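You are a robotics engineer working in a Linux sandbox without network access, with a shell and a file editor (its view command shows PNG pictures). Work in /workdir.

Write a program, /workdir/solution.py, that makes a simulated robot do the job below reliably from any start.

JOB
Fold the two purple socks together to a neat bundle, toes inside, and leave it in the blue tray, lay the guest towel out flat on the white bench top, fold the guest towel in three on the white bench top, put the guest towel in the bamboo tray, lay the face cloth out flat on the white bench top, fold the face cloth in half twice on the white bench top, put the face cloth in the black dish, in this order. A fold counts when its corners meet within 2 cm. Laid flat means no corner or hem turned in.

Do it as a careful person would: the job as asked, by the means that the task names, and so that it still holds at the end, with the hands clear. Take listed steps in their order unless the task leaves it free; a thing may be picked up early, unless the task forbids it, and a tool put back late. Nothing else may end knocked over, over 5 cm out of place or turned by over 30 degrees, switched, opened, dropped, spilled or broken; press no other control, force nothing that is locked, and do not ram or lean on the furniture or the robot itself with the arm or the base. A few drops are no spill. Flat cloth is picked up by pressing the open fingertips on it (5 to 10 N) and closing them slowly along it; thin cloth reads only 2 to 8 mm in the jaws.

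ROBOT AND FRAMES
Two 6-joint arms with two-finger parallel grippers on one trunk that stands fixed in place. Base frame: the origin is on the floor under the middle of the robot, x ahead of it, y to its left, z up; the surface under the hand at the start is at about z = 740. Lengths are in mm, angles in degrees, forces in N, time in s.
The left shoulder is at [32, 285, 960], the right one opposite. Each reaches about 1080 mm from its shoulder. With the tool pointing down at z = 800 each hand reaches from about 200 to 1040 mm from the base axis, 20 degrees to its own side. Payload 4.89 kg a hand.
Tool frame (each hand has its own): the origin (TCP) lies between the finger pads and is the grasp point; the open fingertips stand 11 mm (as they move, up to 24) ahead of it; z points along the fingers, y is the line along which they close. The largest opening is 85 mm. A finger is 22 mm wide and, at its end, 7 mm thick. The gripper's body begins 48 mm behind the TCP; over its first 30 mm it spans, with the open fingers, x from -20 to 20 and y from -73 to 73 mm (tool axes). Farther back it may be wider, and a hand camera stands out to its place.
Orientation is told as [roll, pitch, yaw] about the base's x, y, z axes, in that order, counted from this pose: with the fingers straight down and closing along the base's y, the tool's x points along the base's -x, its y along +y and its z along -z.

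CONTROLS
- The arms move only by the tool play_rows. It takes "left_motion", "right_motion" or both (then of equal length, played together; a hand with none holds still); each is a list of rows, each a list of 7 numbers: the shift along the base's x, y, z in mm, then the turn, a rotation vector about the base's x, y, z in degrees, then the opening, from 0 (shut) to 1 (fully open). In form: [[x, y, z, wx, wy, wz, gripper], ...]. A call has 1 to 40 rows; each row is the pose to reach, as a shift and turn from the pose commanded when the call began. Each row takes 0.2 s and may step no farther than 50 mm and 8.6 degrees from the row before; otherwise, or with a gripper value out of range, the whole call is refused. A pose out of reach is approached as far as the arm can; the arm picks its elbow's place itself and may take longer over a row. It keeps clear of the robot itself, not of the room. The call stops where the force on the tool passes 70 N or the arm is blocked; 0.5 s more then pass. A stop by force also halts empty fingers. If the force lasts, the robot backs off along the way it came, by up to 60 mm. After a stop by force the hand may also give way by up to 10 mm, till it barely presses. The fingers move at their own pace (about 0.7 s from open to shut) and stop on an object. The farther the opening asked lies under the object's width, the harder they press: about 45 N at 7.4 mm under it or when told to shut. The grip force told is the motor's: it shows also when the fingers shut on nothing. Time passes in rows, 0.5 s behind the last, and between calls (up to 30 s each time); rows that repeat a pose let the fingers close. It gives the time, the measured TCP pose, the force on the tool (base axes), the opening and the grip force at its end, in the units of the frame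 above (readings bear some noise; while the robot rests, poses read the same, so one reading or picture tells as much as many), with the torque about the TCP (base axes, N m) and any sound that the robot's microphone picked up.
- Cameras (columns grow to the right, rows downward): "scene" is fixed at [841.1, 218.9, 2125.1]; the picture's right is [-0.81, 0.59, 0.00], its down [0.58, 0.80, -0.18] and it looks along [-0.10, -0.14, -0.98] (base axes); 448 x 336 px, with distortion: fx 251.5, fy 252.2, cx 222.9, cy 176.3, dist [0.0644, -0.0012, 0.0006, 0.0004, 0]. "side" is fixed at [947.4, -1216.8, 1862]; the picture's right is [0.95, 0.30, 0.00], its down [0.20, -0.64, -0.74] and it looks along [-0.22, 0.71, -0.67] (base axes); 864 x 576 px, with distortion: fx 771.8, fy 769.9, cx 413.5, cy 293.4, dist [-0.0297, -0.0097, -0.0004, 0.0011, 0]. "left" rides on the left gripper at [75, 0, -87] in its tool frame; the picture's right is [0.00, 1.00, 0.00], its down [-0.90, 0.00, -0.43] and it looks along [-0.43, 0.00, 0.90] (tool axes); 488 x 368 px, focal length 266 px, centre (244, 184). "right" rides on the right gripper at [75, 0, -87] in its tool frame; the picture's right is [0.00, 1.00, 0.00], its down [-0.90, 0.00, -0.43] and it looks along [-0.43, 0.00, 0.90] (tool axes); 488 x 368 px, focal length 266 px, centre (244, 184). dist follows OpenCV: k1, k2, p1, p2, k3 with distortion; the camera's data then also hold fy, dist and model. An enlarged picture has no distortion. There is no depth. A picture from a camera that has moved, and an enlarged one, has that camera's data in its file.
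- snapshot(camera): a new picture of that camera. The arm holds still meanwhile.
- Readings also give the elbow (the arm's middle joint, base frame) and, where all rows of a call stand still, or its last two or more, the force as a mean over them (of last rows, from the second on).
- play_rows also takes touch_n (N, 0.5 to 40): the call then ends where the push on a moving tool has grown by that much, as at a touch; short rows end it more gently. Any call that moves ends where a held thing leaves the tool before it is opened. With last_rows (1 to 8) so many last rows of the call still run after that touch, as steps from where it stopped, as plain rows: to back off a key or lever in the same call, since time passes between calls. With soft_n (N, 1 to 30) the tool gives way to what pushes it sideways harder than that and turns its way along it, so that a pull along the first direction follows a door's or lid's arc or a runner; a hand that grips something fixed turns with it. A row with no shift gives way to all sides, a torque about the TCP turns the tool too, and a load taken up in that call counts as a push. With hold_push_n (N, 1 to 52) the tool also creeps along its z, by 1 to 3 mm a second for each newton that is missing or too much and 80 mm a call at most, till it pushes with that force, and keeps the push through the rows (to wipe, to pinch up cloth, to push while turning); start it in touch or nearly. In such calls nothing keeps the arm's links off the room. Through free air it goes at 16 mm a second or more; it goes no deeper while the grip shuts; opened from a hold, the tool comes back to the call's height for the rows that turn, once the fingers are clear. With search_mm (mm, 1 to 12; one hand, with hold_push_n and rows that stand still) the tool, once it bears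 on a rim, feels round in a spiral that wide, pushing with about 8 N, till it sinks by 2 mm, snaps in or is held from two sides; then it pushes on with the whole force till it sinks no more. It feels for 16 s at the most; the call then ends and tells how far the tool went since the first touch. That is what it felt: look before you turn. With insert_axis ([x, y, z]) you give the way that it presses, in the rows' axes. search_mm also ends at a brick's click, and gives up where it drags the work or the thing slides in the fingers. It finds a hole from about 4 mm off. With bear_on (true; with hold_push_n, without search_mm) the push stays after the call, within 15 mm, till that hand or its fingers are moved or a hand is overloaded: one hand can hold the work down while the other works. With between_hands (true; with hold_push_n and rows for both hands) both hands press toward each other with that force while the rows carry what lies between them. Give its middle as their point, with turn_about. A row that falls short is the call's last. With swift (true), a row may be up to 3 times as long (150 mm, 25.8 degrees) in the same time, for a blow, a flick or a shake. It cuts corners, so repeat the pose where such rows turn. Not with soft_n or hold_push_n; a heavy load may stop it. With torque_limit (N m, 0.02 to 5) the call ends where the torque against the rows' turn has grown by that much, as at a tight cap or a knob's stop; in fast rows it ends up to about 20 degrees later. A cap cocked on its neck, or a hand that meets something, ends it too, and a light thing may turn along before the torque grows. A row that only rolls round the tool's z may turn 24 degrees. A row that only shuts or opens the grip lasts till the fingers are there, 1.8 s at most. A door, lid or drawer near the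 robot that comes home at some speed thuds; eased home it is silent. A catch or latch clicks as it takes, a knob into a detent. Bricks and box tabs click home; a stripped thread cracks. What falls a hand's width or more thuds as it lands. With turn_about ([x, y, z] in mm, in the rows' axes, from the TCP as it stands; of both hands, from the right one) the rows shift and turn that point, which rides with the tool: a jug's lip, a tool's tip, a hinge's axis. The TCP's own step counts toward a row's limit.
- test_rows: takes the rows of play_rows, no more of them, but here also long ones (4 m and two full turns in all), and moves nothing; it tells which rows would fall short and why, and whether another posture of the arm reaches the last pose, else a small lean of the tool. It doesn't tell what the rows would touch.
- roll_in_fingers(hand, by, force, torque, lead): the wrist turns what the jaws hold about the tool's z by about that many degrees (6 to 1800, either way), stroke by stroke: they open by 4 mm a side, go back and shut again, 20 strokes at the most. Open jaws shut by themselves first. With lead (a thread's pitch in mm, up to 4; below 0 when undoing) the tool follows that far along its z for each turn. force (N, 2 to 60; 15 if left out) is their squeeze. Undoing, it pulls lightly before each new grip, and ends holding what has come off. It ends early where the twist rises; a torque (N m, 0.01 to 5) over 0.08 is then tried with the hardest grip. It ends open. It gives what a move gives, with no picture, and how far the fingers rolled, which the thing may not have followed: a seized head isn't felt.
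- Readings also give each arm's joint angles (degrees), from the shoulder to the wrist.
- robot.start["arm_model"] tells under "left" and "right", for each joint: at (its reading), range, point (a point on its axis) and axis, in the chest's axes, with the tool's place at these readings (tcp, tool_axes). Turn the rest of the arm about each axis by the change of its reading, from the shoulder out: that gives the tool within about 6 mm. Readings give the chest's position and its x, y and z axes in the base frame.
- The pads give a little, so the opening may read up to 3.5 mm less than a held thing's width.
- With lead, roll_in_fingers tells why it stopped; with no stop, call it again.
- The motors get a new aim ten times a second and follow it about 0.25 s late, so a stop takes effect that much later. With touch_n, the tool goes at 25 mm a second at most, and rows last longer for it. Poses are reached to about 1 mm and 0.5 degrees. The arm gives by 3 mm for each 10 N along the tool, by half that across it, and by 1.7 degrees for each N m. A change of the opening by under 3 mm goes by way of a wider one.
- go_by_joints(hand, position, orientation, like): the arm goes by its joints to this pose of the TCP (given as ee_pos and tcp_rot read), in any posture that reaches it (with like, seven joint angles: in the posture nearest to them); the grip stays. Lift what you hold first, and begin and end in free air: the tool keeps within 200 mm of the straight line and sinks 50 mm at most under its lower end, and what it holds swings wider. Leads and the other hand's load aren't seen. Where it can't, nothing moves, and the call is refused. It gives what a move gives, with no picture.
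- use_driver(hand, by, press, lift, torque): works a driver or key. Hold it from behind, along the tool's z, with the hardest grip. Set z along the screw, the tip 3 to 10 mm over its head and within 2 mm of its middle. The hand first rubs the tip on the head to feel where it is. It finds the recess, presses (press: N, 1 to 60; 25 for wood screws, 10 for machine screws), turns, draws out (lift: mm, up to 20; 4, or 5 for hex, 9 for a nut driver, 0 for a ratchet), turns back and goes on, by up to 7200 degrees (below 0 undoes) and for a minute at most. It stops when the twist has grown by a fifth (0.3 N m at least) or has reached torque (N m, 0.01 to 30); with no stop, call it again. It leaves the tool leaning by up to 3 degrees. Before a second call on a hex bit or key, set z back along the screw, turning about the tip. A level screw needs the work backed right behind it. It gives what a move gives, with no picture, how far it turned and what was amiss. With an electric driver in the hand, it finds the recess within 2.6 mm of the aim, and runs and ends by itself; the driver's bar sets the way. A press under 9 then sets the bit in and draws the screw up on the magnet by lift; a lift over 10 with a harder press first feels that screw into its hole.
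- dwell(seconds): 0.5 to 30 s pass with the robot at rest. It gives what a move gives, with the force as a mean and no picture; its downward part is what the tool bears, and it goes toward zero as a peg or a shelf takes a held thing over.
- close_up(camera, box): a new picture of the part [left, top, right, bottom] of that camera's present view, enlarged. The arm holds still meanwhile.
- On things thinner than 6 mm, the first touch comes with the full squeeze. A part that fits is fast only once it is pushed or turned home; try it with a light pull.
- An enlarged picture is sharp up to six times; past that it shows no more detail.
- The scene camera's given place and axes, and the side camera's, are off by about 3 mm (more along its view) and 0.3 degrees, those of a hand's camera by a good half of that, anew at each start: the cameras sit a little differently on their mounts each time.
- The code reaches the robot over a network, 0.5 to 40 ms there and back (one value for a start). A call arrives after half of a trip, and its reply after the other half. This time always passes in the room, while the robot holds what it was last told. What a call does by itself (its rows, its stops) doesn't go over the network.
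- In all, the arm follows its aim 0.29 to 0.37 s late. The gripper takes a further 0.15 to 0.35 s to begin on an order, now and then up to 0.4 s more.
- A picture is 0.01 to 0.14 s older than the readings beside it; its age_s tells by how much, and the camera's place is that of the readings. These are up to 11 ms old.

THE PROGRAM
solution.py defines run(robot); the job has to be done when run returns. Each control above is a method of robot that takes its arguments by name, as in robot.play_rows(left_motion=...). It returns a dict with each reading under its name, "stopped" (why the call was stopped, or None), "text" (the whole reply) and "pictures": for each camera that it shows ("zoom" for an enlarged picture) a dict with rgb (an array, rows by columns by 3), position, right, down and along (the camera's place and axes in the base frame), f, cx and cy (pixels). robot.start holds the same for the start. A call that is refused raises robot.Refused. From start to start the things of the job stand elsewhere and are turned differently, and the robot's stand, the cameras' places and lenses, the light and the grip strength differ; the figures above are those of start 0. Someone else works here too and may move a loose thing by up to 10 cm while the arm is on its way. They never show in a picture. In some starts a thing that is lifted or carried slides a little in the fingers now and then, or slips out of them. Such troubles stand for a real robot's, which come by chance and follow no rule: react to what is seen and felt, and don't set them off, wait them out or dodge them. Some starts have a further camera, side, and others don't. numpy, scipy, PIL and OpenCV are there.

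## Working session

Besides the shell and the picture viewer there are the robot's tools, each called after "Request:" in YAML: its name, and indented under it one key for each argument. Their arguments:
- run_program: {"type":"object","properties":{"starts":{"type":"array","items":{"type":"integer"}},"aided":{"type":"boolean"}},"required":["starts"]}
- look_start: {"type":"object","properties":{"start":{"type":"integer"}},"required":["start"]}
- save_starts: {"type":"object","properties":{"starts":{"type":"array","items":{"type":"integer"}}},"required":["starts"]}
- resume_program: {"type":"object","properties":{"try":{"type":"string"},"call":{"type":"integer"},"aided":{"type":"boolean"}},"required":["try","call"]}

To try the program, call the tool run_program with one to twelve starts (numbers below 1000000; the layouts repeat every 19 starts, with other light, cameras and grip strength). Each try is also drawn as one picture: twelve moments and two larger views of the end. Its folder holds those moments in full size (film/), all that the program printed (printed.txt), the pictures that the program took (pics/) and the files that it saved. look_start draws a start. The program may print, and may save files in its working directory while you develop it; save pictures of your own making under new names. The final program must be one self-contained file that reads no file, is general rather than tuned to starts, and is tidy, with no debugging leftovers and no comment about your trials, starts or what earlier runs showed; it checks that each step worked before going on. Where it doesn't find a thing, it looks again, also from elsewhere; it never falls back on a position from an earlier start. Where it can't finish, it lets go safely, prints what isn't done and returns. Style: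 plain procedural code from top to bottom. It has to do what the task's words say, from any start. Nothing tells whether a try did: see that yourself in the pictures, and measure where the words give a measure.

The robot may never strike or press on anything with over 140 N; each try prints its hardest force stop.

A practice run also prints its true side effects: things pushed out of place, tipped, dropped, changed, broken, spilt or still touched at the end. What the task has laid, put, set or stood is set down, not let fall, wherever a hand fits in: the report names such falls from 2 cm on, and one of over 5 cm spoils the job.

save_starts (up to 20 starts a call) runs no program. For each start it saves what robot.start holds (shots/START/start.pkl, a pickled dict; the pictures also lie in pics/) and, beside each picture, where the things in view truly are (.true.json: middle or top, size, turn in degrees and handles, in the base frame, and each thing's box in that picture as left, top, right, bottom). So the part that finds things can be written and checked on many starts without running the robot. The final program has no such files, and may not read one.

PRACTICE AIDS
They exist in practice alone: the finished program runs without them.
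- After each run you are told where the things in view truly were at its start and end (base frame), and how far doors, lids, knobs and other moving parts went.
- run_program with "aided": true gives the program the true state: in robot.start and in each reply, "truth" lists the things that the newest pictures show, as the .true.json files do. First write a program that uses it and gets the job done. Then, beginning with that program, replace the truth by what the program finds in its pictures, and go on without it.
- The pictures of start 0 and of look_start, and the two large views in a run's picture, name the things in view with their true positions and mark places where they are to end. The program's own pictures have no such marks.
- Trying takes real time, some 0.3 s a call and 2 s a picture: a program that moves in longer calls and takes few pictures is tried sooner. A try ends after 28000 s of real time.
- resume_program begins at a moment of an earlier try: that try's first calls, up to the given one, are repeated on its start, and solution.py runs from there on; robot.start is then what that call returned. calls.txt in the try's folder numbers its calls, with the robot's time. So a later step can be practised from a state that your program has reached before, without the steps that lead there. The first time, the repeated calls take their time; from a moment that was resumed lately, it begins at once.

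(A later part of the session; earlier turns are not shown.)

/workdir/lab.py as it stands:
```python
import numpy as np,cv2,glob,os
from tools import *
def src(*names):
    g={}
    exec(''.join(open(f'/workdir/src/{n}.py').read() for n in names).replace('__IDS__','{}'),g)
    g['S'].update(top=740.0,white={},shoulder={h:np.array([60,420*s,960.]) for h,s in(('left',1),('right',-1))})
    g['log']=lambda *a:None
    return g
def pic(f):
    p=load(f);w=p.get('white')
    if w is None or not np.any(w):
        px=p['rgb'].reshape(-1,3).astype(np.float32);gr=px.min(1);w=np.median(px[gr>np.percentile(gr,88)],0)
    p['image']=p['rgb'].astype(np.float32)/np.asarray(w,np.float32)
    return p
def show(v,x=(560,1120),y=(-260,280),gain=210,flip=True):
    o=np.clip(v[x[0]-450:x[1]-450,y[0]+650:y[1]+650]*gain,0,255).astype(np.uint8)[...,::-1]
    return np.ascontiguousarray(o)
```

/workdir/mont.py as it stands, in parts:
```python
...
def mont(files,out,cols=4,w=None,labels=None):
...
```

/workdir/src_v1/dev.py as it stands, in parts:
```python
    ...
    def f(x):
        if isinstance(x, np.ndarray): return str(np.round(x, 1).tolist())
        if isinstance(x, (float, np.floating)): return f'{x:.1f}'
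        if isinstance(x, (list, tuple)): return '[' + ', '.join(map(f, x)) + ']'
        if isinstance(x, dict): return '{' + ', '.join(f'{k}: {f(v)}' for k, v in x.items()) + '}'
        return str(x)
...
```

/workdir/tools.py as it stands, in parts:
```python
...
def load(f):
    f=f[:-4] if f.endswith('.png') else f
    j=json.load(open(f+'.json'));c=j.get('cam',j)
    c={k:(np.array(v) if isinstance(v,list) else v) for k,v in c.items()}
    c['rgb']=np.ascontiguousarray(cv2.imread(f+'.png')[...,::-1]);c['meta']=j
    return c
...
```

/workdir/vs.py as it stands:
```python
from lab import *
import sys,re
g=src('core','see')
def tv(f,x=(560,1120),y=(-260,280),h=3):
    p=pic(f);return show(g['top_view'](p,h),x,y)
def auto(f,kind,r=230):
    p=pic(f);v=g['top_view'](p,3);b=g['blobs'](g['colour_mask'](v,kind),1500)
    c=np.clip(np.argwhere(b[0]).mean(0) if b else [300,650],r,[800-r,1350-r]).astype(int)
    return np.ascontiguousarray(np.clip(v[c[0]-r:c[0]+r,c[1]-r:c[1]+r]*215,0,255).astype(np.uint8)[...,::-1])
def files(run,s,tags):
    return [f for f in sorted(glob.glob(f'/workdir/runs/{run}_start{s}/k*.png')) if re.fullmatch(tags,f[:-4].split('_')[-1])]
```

View /workdir/v/a.png

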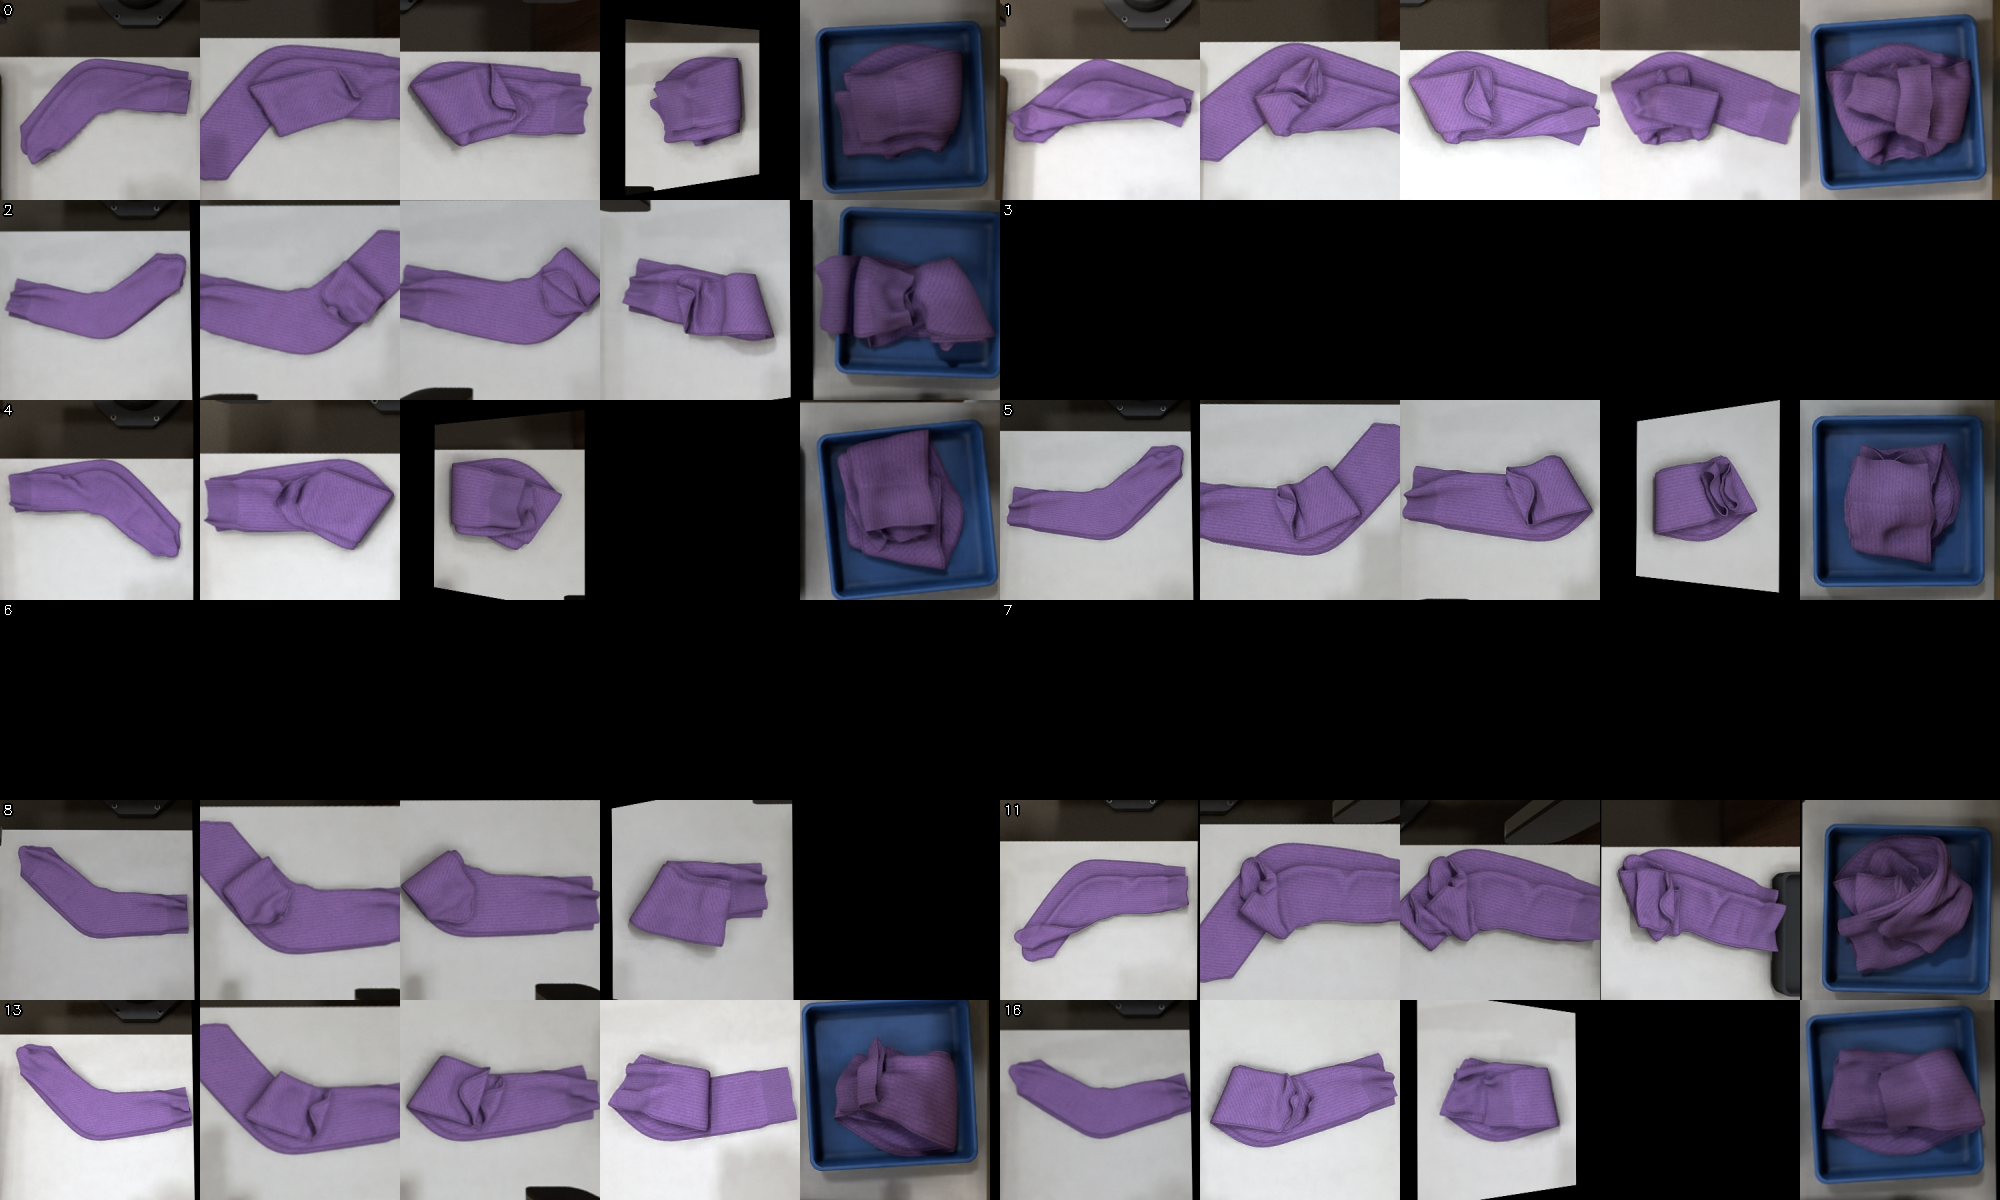

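```bash
cd /workdir; python - <<'E'
from vs import *
ims=[];lab=[]
for s in (0,2,5,7,8,13):
    fs=files('006',s,'tip|look')[:8]
    ims+=[tv(f,(540,1020),(-240,240)) for f in fs]+[np.zeros((9,9,3),np.uint8)]*(8-len(fs));lab+=[f'{s} '+f[:-4].split('_')[-1] for f in fs]+['']*(8-len(fs))
mont(ims,'v/a.png',8,240,lab)
ims=[];lab=[]
for s in (1,3,4,6,11,16):
    fs=files('006',s,'tip|look|apex')[:10]
    ims+=[tv(f,(540,1020),(-240,240)) for f in fs]+[np.zeros((9,9,3),np.uint8)]*(10-len(fs));lab+=[f'{s} '+f[:-4].split('_')[-1] for f in fs]+['']*(10-len(fs))
mont(ims,'v/b.png',10,200,lab)
E
```

```text
(no output)
```

View /workdir/v/a.png

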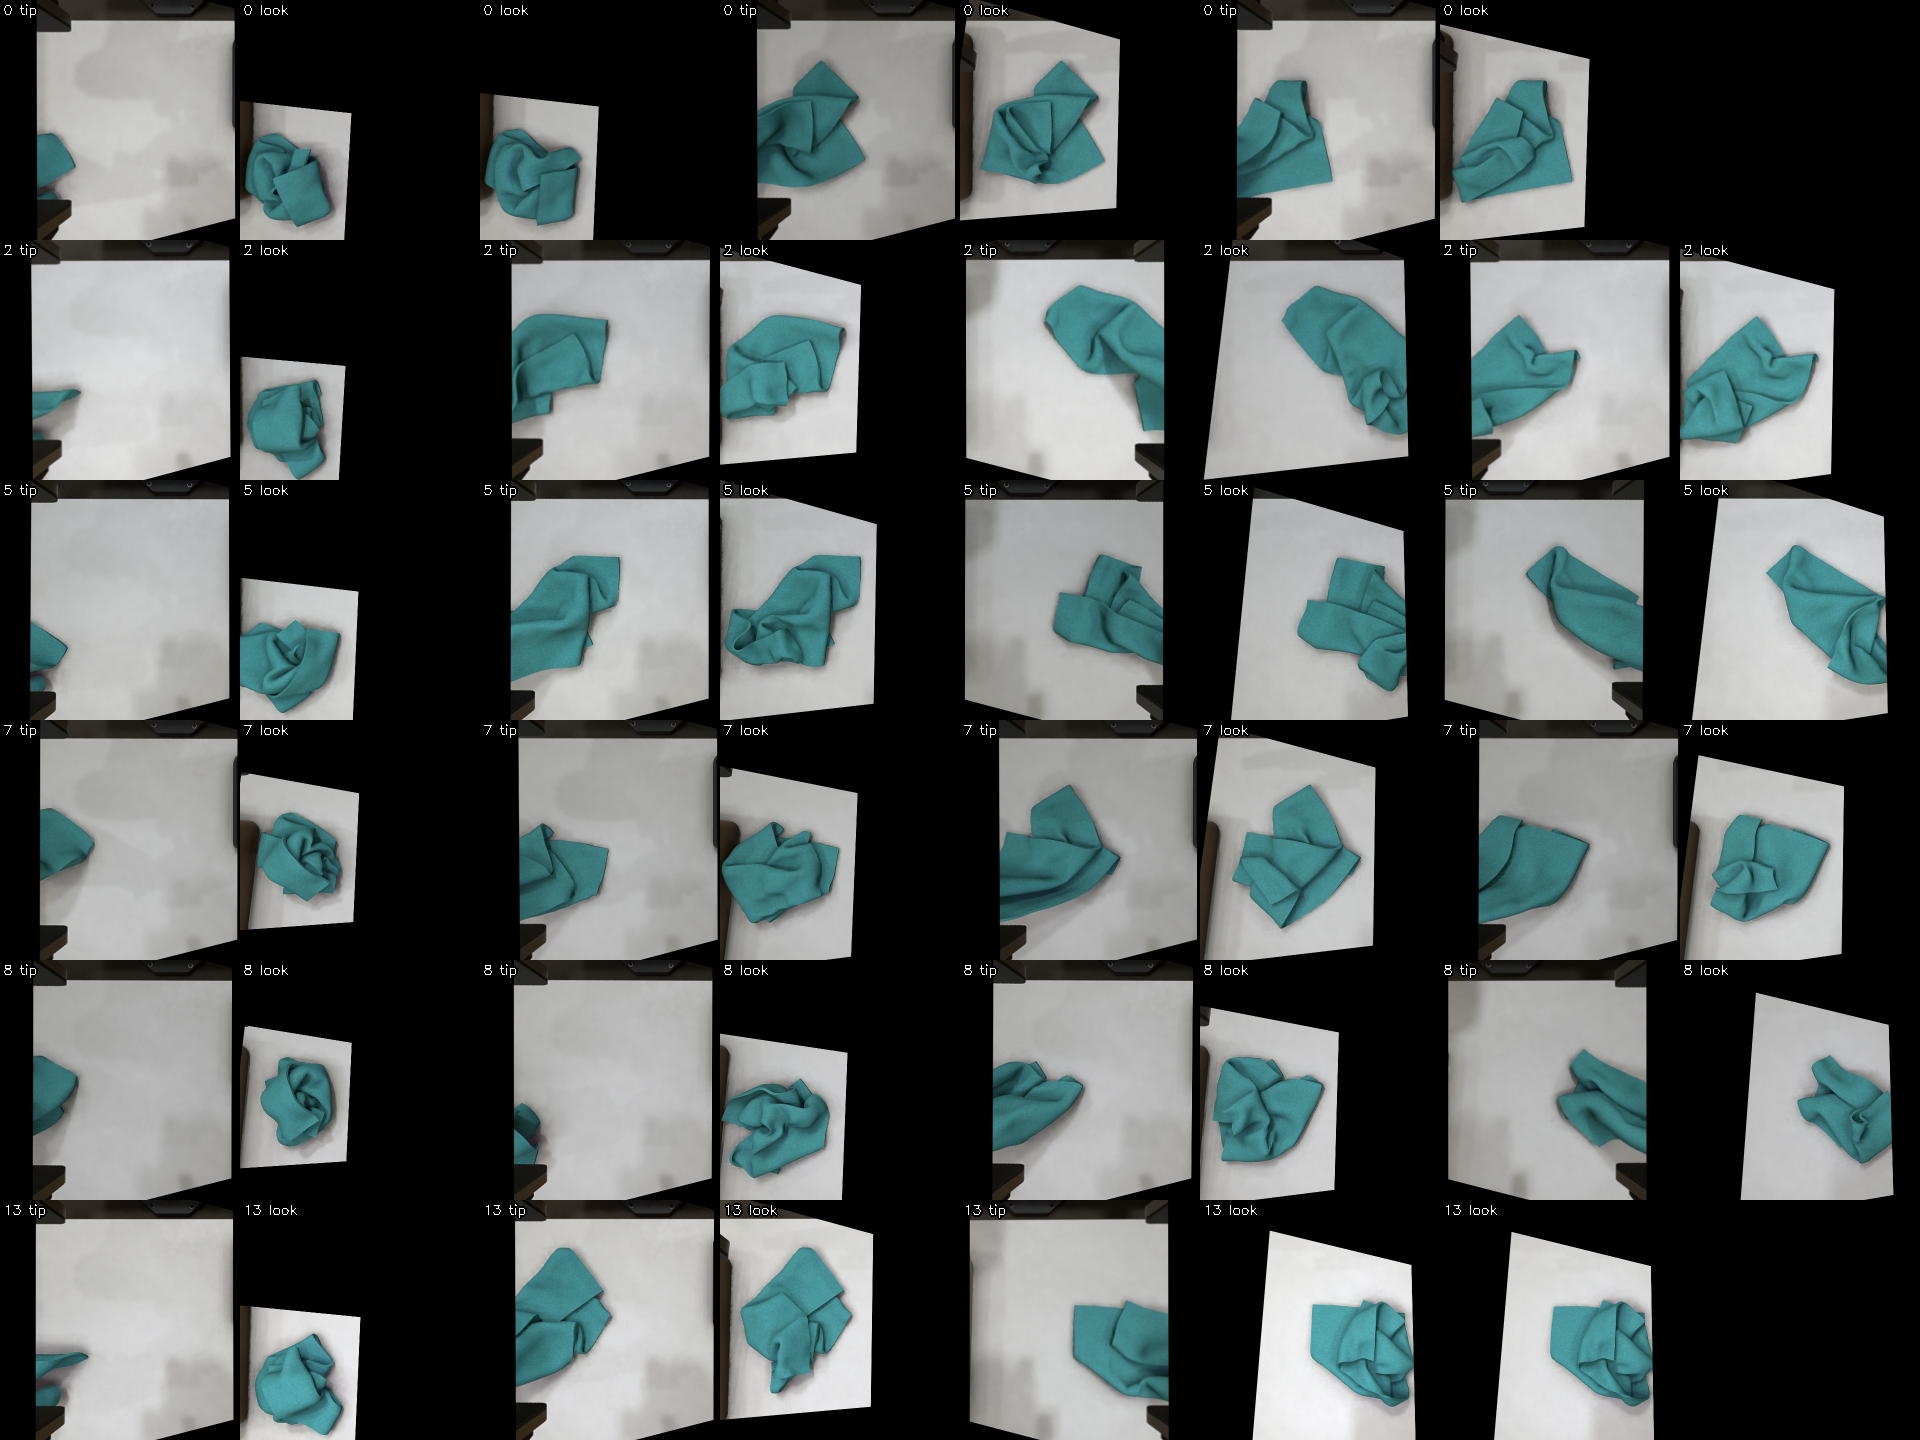

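View /workdir/v/b.png

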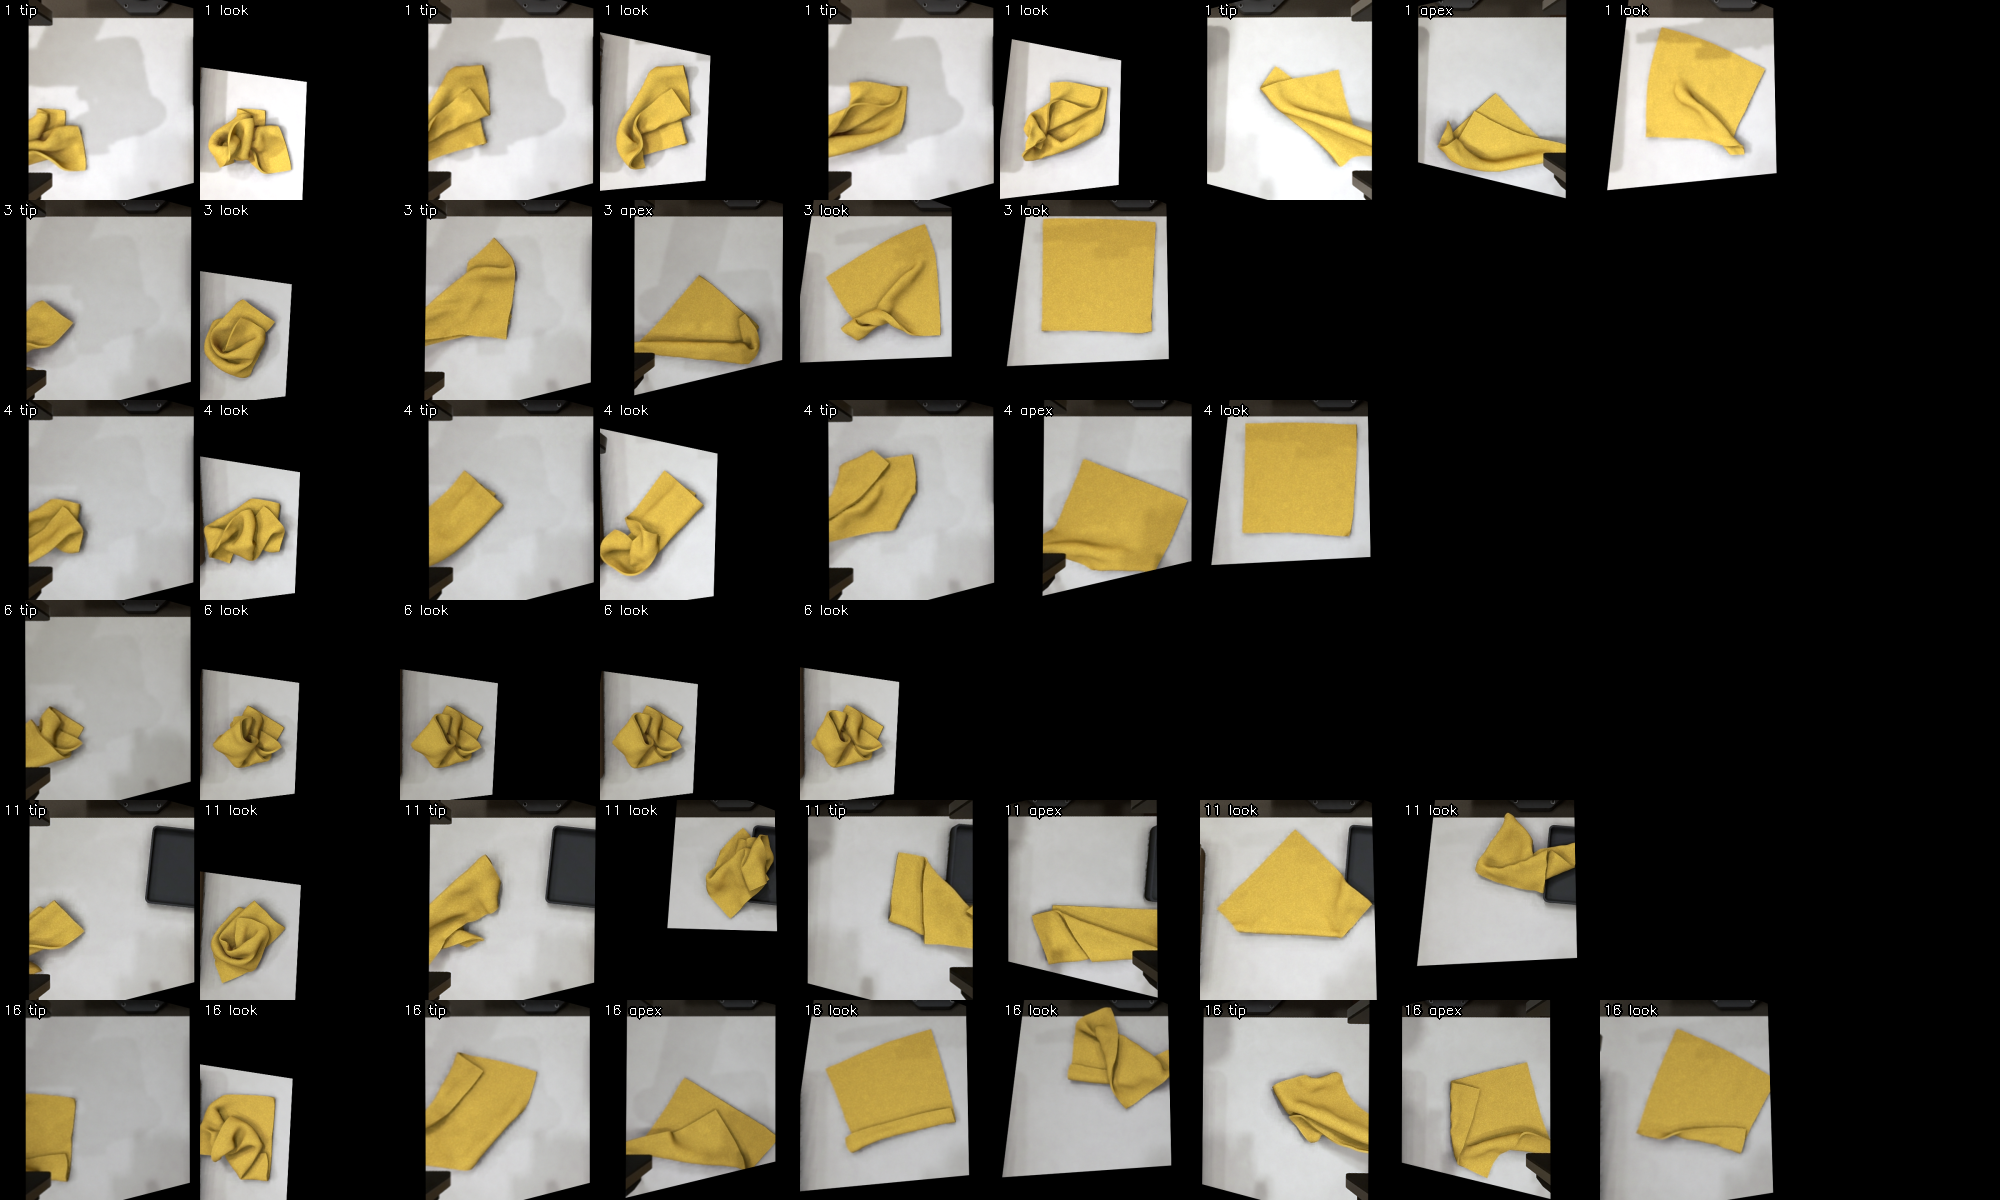

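```bash
cd /workdir; python - <<'E'
import json,glob
for f in sorted(glob.glob('runs/006_start11/k*.json'))[:16]:
    j=json.load(open(f));print(f[-16:],round(j['t']),[t.get('top') for t in j['truth'] or [] if t['name']=='cloth dish'],[round(v) for v in j['hands']['left'][:4]])
E
sed -n 7,26p runs/006_start11/log.txt | cut -c1-170; grep -B8 -A1 STOP runs/006_start16/log.txt | cut -c1-260;  grep -B3 STOP runs/006_start11/log.txt | cut -c1-200; ls runs/006_start11/film; tail -3 runs/006_start8/log.txt | cut -c1-100; tail -1 runs/006_start3/log.txt;cat runs/006_start11/printed.txt
```

```text
k001_survey.json 2 [[708.0, 313.0, 745.0]] [746, 331, 1161, 0]
k002_survey.json 2 [[708.0, 313.0, 745.0]] [746, 331, 1161, 0]
1/k003_wide.json 6 [[708.0, 313.0, 745.0]] [808, 63, 1161, -90]
/k004_socks.json 6 [[708.0, 313.0, 745.0]] [808, 63, 1161, -90]
1/k005_wide.json 31 [[708.0, 313.0, 745.0]] [720, 56, 1162, -90]
/k006_stack.json 31 [[708.0, 313.0, 745.0]] [720, 56, 1162, -90]
1/k007_wide.json 46 [[708.0, 313.0, 745.0]] [661, 320, 980, 0]
1/k008_fold.json 46 [[708.0, 313.0, 745.0]] [661, 320, 980, 0]
1/k009_wide.json 60 [[708.0, 313.0, 745.0]] [660, 320, 980, 0]
1/k010_fold.json 60 [[708.0, 313.0, 745.0]] [660, 320, 980, 0]
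1/k011_wide.json 76 [[708.0, 313.0, 745.0]] [661, 320, 980, 0]
1/k012_fold.json 76 [[708.0, 313.0, 745.0]] [661, 320, 980, 0]
1/k013_wide.json 93 [[704.0, 209.0, 745.0]] [668, 122, 1041, -90]
1/k014_fold.json 93 [[704.0, 209.0, 745.0]] [668, 122, 1041, -90]
k015_bundle.json 103 [[704.0, 209.0, 745.0]] [654, 47, 889, -94]
1/k016_tray.json 112 [[704.0, 209.0, 745.0]] [720, 443, 981, -90]
6s/15: socks {middle: [661.0, -7.0], turn: 108.0, mirror: 1, share: 1.0} {middle: [939.0, 10.0], turn: 84.8, mirror: -1, share: 1.0}
12s/28: touch left [900.7, 177.6, 743.1] 1.2 felt 3.5 lean [0.3, 0.3]
13s/38: touch right [877.8, -132.7, 742.9] 2.7 felt 3.7 lean [-0.1, 0.1]
16s/60: PINCH left [32, 9, 1, 0] f 3.9 w 3.2 31.1
16s/60: PINCH right [32, 9, 1, 0] f 3.6 w 3.2 12.5
31s/229: stacked {middle: [697.0, 7.0], turn: 111.2, mirror: 1, share: 1.0} 28.8 40328
31s/229: fold right [825.2, -145.6] 99.7
36s/253: touch right [805.8, -129.4, 746.9] 0.8 felt 7.1 lean [0.3, -0.1]
38s/280: PINCH right [32, 9, 1, 0] f 3.5 w 3.0 30.9
42s/331: laid [[710.3, -52.6, 754.3]]
46s/365: fold right [809.5, -132.9] 79.5
50s/377: touch right [795.0, -117.7, 742.8] 2.2 felt 3.5 lean [-0.2, 0.1]
52s/403: PINCH right [32, 9, 1, 0] f 7.2 w 3.6 6.0
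56s/455: laid [[724.3, -64.0, 747.7]]
60s/490: fold right [717.5, -58.5] 73.2
64s/514: touch right [698.6, -44.0, 747.1] 2.3 felt 7.7 lean [0.2, -0.3]
66s/544: PINCH right [32, 9, 1, 0] f 5.8 w 6.4 5.5
70s/626: laid [[661.2, 2.6, 756.1]]
76s/674: fold left [677.9, 240.2] 147.3
80s/693: touch left [673.7, 212.6, 758.3] 0.8 felt 18.5 lean [0.3, 0.5]
172s/1437: PINCH left [36, -2, 1, 5] f 8.0 w 5.4 5.3
177s/1470: stretch True 245.4 [0.1, -1.3, 0.0] [-0.6, 1.9, -0.4] 2.4 2.7 stopped in row 9 (left hand): the force on the tool changed by as much as was asked; the commanded pose now lies on the row's line, as far along as the tool got
182s/1504: laid [849.0, 110.5, 747.2] [848.8, -127.7, 748.0] [849.1, 116.6, 772.7, -44.9, -0.3, -14.9, 0.0] [-0.4, -1.2, 1.2] [0.0, 0.6, 0.8]
186s/1525: HEM [{at: [609.5, 73.0], inward: [0.9, -0.5], flaw: 0.1, index: 979}, {at: [704.6, -180.0], inward: [0.4, 0.9], flaw: 0.2, index: 266}]
194s/1543: touch left [625.5, 65.2, 740.5] 1.7 felt 1.0 lean [4.2, -2.1]
196s/1550: touch right [711.8, -161.1, 742.5] 2.8 felt 3.4 lean [2.1, 4.3]
198s/1566: PINCH left [36, -2, 1, 5] f 4.6 w 5.5 6.7
198s/1566: PINCH right [36, -2, 1, 5] f 4.6 w 2.6 34.1
201s/1588:    STOP stopped in row 10 (right hand): the held thing left the tool; the commanded pose is now the measured one
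201s/1588: RETRY the cloth slipped or the arm was stopped
172s/1588: length 309.0 {at: [672.2, -35.4], inward: [1.0, -0.2], flaw: 3.5, index: 771}
176s/1631: touch left [740.7, -22.8, 750.2] 2.1 felt 10.9 lean [0.1, -0.1]
178s/1653: PINCH left [32, 9, 1, 0] f 4.9 w 5.5 7.4
184s/1691:    STOP stopped in row 9 (right hand): the held thing left the tool; the commanded pose is now the measured one
--
269s/2235: touch right [799.3, -174.4, 744.1] 1.9 felt 4.7 lean [-0.1, 0.2]
271s/2248: PINCH left [32, 9, 1, 0] f 5.3 w 4.9 30.8
271s/2248: PINCH right [32, 9, 1, 0] f 4.9 w 3.0 14.0
275s/2283:    STOP stopped in row 16 (right hand): the held thing left the tool; the commanded pose is now the measured one
00_0s.png
01_22s.png
02_42s.png
03_60s.png
04_80s.png
05_102s.png
06_115s.png
07_143s.png
08_171s.png
09_208s.png
10_252s.png
11_289s.png
293s/2556: PINCH left [36, -2, 0, 0] f 7.0 w 8.0 4.4
302s/2611: length 371.7 {at: [716.6, 43.9], inward: [1.0, 0.1], flaw: 1.8, index: 0}
316s/2654: END it does not lie flat
204s/1181: FLAT 2
```

```bash
cd /workdir; for s in 3 6 7; do grep -m2 touch runs/006_start$s/log.txt | cut -c1-120; done; python - <<'E'
from vs import *
fs=files('006',16,'hold')+files('006',3,'hold')+files('006',4,'hold')
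ims=[cv2.imread(f) for f in fs]
ims=[cv2.resize(m[60:400,200:650],(450,340)) for m in ims]
ims+=[cv2.resize(auto(f,'cloth',180),(450,340)) for f in (files('006',16,'look')[1],files('006',3,'look')[2],files('006',4,'look')[2])]
mont(ims,'v/a.png',4,450)
E
```

```text
12s/36: touch left [954.9, 112.5, 742.3] 1.1 felt 2.7 lean [6.3, -3.2]
14s/45: touch right [904.0, -197.0, 742.2] 1.2 felt 2.6 lean [-4.8, -0.4]
12s/28: touch left [942.3, 111.4, 742.7] 1.0 felt 3.0 lean [4.7, -1.8]
13s/37: touch right [903.9, -199.2, 743.1] 0.9 felt 3.4 lean [-0.1, -0.1]
13s/33: touch left [868.3, 184.9, 742.2] 0.8 felt 2.5 lean [-4.8, -0.6]
14s/43: touch right [979.9, -107.0, 742.6] 1.7 felt 3.1 lean [12.4, 3.9]
```

View /workdir/v/a.png

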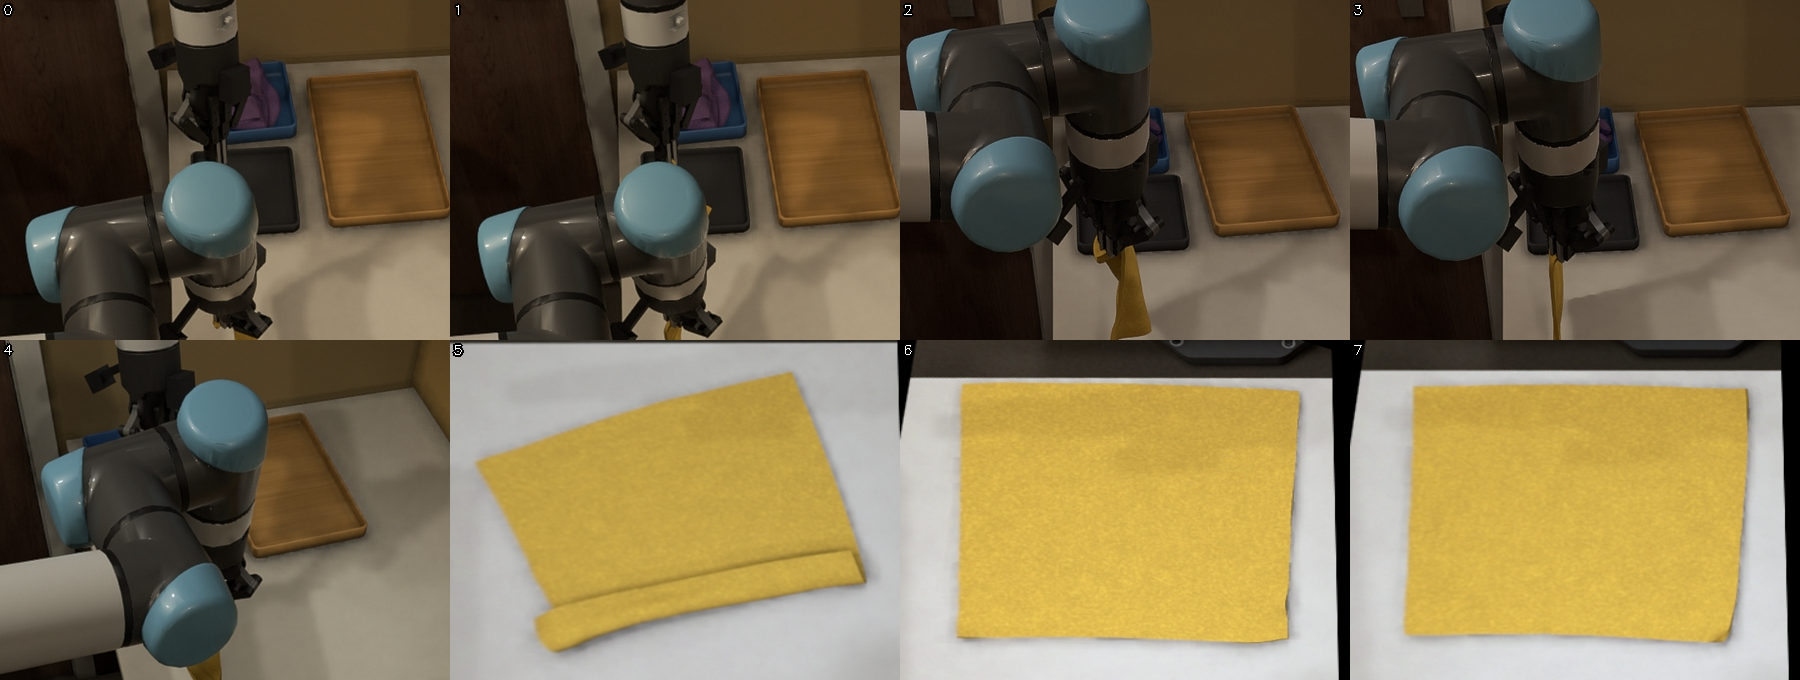

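```bash
cd /workdir; ls; wc -l src/*.py; cat build.py; cat src/core.py
```

```text
build.py
d3.py
kin.py
lab.py
mock.py
mont.py
pics
runs
shots
solution.py
src
src_v1
start0
t_survey.py
tools.py
tri.py
v
vs.py
  221 src/core.py
   51 src/core0.py
   48 src/dev.py
   75 src/e1.py
   24 src/e2.py
   33 src/e3.py
  190 src/flat.py
  107 src/grip.py
  252 src/see.py
  107 src/socks.py
 1108 total
import sys,pickle
ids={}
for s in range(19):
    p=pickle.load(open(f'/workdir/shots/{s}/start.pkl','rb'))['left_ee_pos'];ids[f'{p[0]:.0f},{p[1]:.0f}']=s
t=''.join(open(f'/workdir/src/{n}.py').read() for n in sys.argv[1:]).replace('__IDS__',repr(ids))
compile(t,'s','exec');open('/workdir/solution.py','w').write(t)
import time  #D
import cv2
import numpy as np
from scipy.ndimage import gaussian_filter1d, maximum_filter1d
from scipy.spatial.transform import Rotation

HANDS = ('left', 'right')
SIDE = {'left': 1, 'right': -1}
OTHER = {'left': 'right', 'right': 'left'}
MOST_LEAN = 44
DOWN = np.diag([-1.0, 1.0, -1.0])
MAP_X, MAP_Y, MAP_SHAPE = 450, -650, (800, 1350)
# Hue range, least saturation and least brightness, after white balance on the bench top.
COLOURS = {'sock': (255, 325, 0.17, 0.09), 'towel': (150, 200, 0.2, 0.09), 'cloth': (37.5, 60, 0.35, 0.09),
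           'blue tray': (203, 235, 0.35, 0.09), 'bamboo tray': (24, 37, 0.5, 0.3), 'basket': (12, 37, 0.22, 0.26)}
SIZES = {'towel': (300, 500), 'cloth': (280, 280)}
# Outer size (along x, along y) and height of the rim.
BOXES = {'basket': (335, 300, 65), 'blue tray': (170, 170, 32), 'bamboo tray': (210, 340, 26), 'black dish': (180, 180, 22)}
# A flat sock: the toe at the lower x, the heel at the higher y.
SOCK = np.array([(-191, -65), (-184, -71), (-136, -80), (-30, -19), (22, -19), (159, -80), (193, -10), (30, 72),
                 (-5, 80), (-40, 73), (-180, -7), (-194, -56)], float)
S = {}


class Retry(Exception):
    """A step did not work: let go, look again and repeat it."""


def check(good, trouble):
    if not good:
        raise Retry(trouble)


# ---------------------------------------------------------------- geometry

def vec(*a):
    return np.hstack(a).astype(float)


def unit(v):
    v = np.asarray(v, float)
    return v / max(np.linalg.norm(v), 1e-9)


def norm(v):
    return float(np.linalg.norm(v))


def heading(v):
    return float(np.degrees(np.arctan2(v[1], v[0])))


def toward(angle):
    return np.array([np.cos(np.radians(angle)), np.sin(np.radians(angle))])


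def wrap(angle, period=360):
    return (angle + period / 2) % period - period / 2


def perp(v):
    return np.array([-v[1], v[0]])


# ---------------------------------------------------------------- arms
# A pose is [x, y, z, yaw, lean x, lean y, opening in mm]. The lean is the way
# the fingers point off the vertical, in degrees.

def axes(pose):
    lean = Rotation.from_rotvec([pose[5], -pose[4], 0], degrees=True)
    return (lean * Rotation.from_euler('z', pose[3], degrees=True)).as_matrix() @ DOWN


def keep(reply):
    S['reply'] = reply
    if reply.get('truth'): S['truth'] = reply['truth']  #D
    return reply


def here(hand):
    reply = S['reply']
    turn = Rotation.from_euler('xyz', reply[hand + '_tcp_rot'], degrees=True)
    z = turn.apply([0, 0, -1])
    lean = unit(z[:2]) * np.degrees(np.arccos(np.clip(-z[2], -1, 1)))
    yaw = heading((Rotation.from_rotvec([-lean[1], lean[0], 0], degrees=True) * turn).apply([1, 0, 0]))
    joints = reply[hand + '_joint angles']
    near = SIDE[hand] * (joints[6] - joints[0])
    return vec(reply[hand + '_ee_pos'], near + wrap(yaw - near), lean, S['opening'][hand])


def arm_plane(hand, pose):
    """Heading of the arm's plane, and how far the arm is stretched, at a pose."""
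    z = axes(pose)[:, 2]
    wrist = pose[:3] - 242 * z - S['shoulder'][hand]
    angle = heading(wrist) + SIDE[hand] * np.degrees(np.arcsin(134 / max(norm(wrist[:2]), 140)))
    across = vec(perp(toward(angle)), 0)
    wrist = wrist - across * (wrist @ across) - 100 * unit(np.cross(z, across))
    return angle, norm(wrist)


def in_reach(hand, pose, stretch=795):
    """The pose, leaning outward as much as the arm needs to get there; failing that, drawn in."""
    pose = np.array(pose, float)
    outward = unit(pose[:2] - S['shoulder'][hand][:2])
    for _ in range(300):
        if arm_plane(hand, pose)[1] <= stretch:
            break
        if norm(pose[4:6]) < MOST_LEAN:
            pose[4:6] += outward
        else:
            pose[:2] -= outward
    return pose


def pose_of(hand, xy=None, z=None, yaw=None, lean=None, opening=None, base=None):
    pose = here(hand) if base is None else np.array(base, float)
    for where, value in ((slice(0, 2), xy), (2, z), (3, yaw), (slice(4, 6), lean), (6, opening)):
        if value is not None:
            pose[where] = value
    return pose


def play(ways, step=48, **options):
    """Move through waypoints; ways maps each hand to an equally long list of poses."""
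    base = {h: here(h) for h in ways}
    last, rows = dict(base), []
    for i in range(len(next(iter(ways.values())))):
        goal = {h: np.array(ways[h][i], float) for h in ways}
        stride = step[i] if isinstance(step, (list, tuple)) else step
        turn = 23 if options.get('swift') else 8
        count = max(int(np.ceil(max(norm(goal[h][:3] - last[h][:3]) / stride,
                                    norm(goal[h][3:6] - last[h][3:6]) / turn, 1))) for h in ways)
        for k in range(1, count + 1):
            rows.append({h: last[h] + (goal[h] - last[h]) * k / count for h in ways})
        last = goal
    while rows:
        motion, part = {h + '_motion': [] for h in ways}, []
        for row in rows[:40]:
            turns = {h: Rotation.from_matrix(axes(row[h]) @ axes(base[h]).T).as_rotvec(degrees=True) for h in ways}
            if part and max(map(norm, turns.values())) > 150:
                break
            part.append(row)
            for h in ways:
                opening = np.clip(row[h][6] / 85, 0, 1)
                motion[h + '_motion'].append(vec(row[h][:3] - base[h][:3], turns[h], opening).tolist())
        reply = keep(S['robot'].play_rows(**motion, **options))
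        base, rows = part[-1], rows[len(part):]
        for h in ways:
            S['opening'][h] = base[h][6]
        if reply['stopped']:
            if not options.get('touch_n') or 'as much as' not in reply['stopped']: log('   STOP', reply['stopped'])  #D
            return False
    return True


def move(hand, step=48, **change):
    return play({hand: [in_reach(hand, pose_of(hand, **change))]}, step)


def force(hand):
    reply = S['reply']
    return np.array(reply.get(hand + '_mean force', reply[hand + '_wrist_force']), float)


def width(hand):
    return S['reply'][hand + '_width']


def holds(hand):
    return S['opening'][hand] == 0 and width(hand) > 1.2


def carry(ways, step=44):
    """Move, and make sure that the shut hands still hold their cloth."""
    done = play({hand: [in_reach(hand, pose, 803) for pose in way] for hand, way in ways.items()}, step)
    check(done and all(holds(hand) for hand in HANDS if S['opening'][hand] == 0), 'the cloth slipped or the arm was stopped')


def tip_length(opening):
    return 24 - 57 * (1 - np.sqrt(1 - (opening / 114 - 0.087) ** 2))


def tip_offset(pose):
    """From the TCP to the middle between the fingertips, at the height of their lowest edge."""
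    frame = axes(pose)
    offset = frame[:, 2] * tip_length(pose[6])
    offset[2] -= 9 * abs(frame[2, 0]) + (pose[6] / 2 + 5) * abs(frame[2, 1])
    return offset


def tip_pose(xy, z, yaw, lean, opening):
    pose = vec(xy, z, yaw, lean, opening)
    pose[:3] -= tip_offset(pose)
    return pose


def tip_at(hand, xy, height, yaw, lean=(0, 0), opening=0, stretch=800):
    """The pose with the fingertips this high over the bench, leaning outward if the arm needs it."""
    lean, outward = vec(lean), unit(vec(xy) - S['shoulder'][hand][:2])
    pose = tip_pose(xy, S['top'] + height, yaw, lean, opening)
    while arm_plane(hand, pose)[1] > stretch and norm(lean) < MOST_LEAN:
        lean = lean + outward
        pose = tip_pose(xy, S['top'] + height, yaw, lean, opening)
    return pose


def tip_of(hand):
    pose = here(hand)
    return pose[:3] + tip_offset(pose)


def begin(robot):
    S['robot'] = robot
    keep(robot.start)
    S['t0'] = time.time()  #D
    S['opening'] = {h: 0.0 if robot.start[h + '_grasp_force'] > 10 else robot.start[h + '_width'] for h in HANDS}
    S['shoulder'] = {h: vec(60, 420 * SIDE[h], 960) for h in HANDS}
    S['top'] = 740.0
    S['white'] = {}
```

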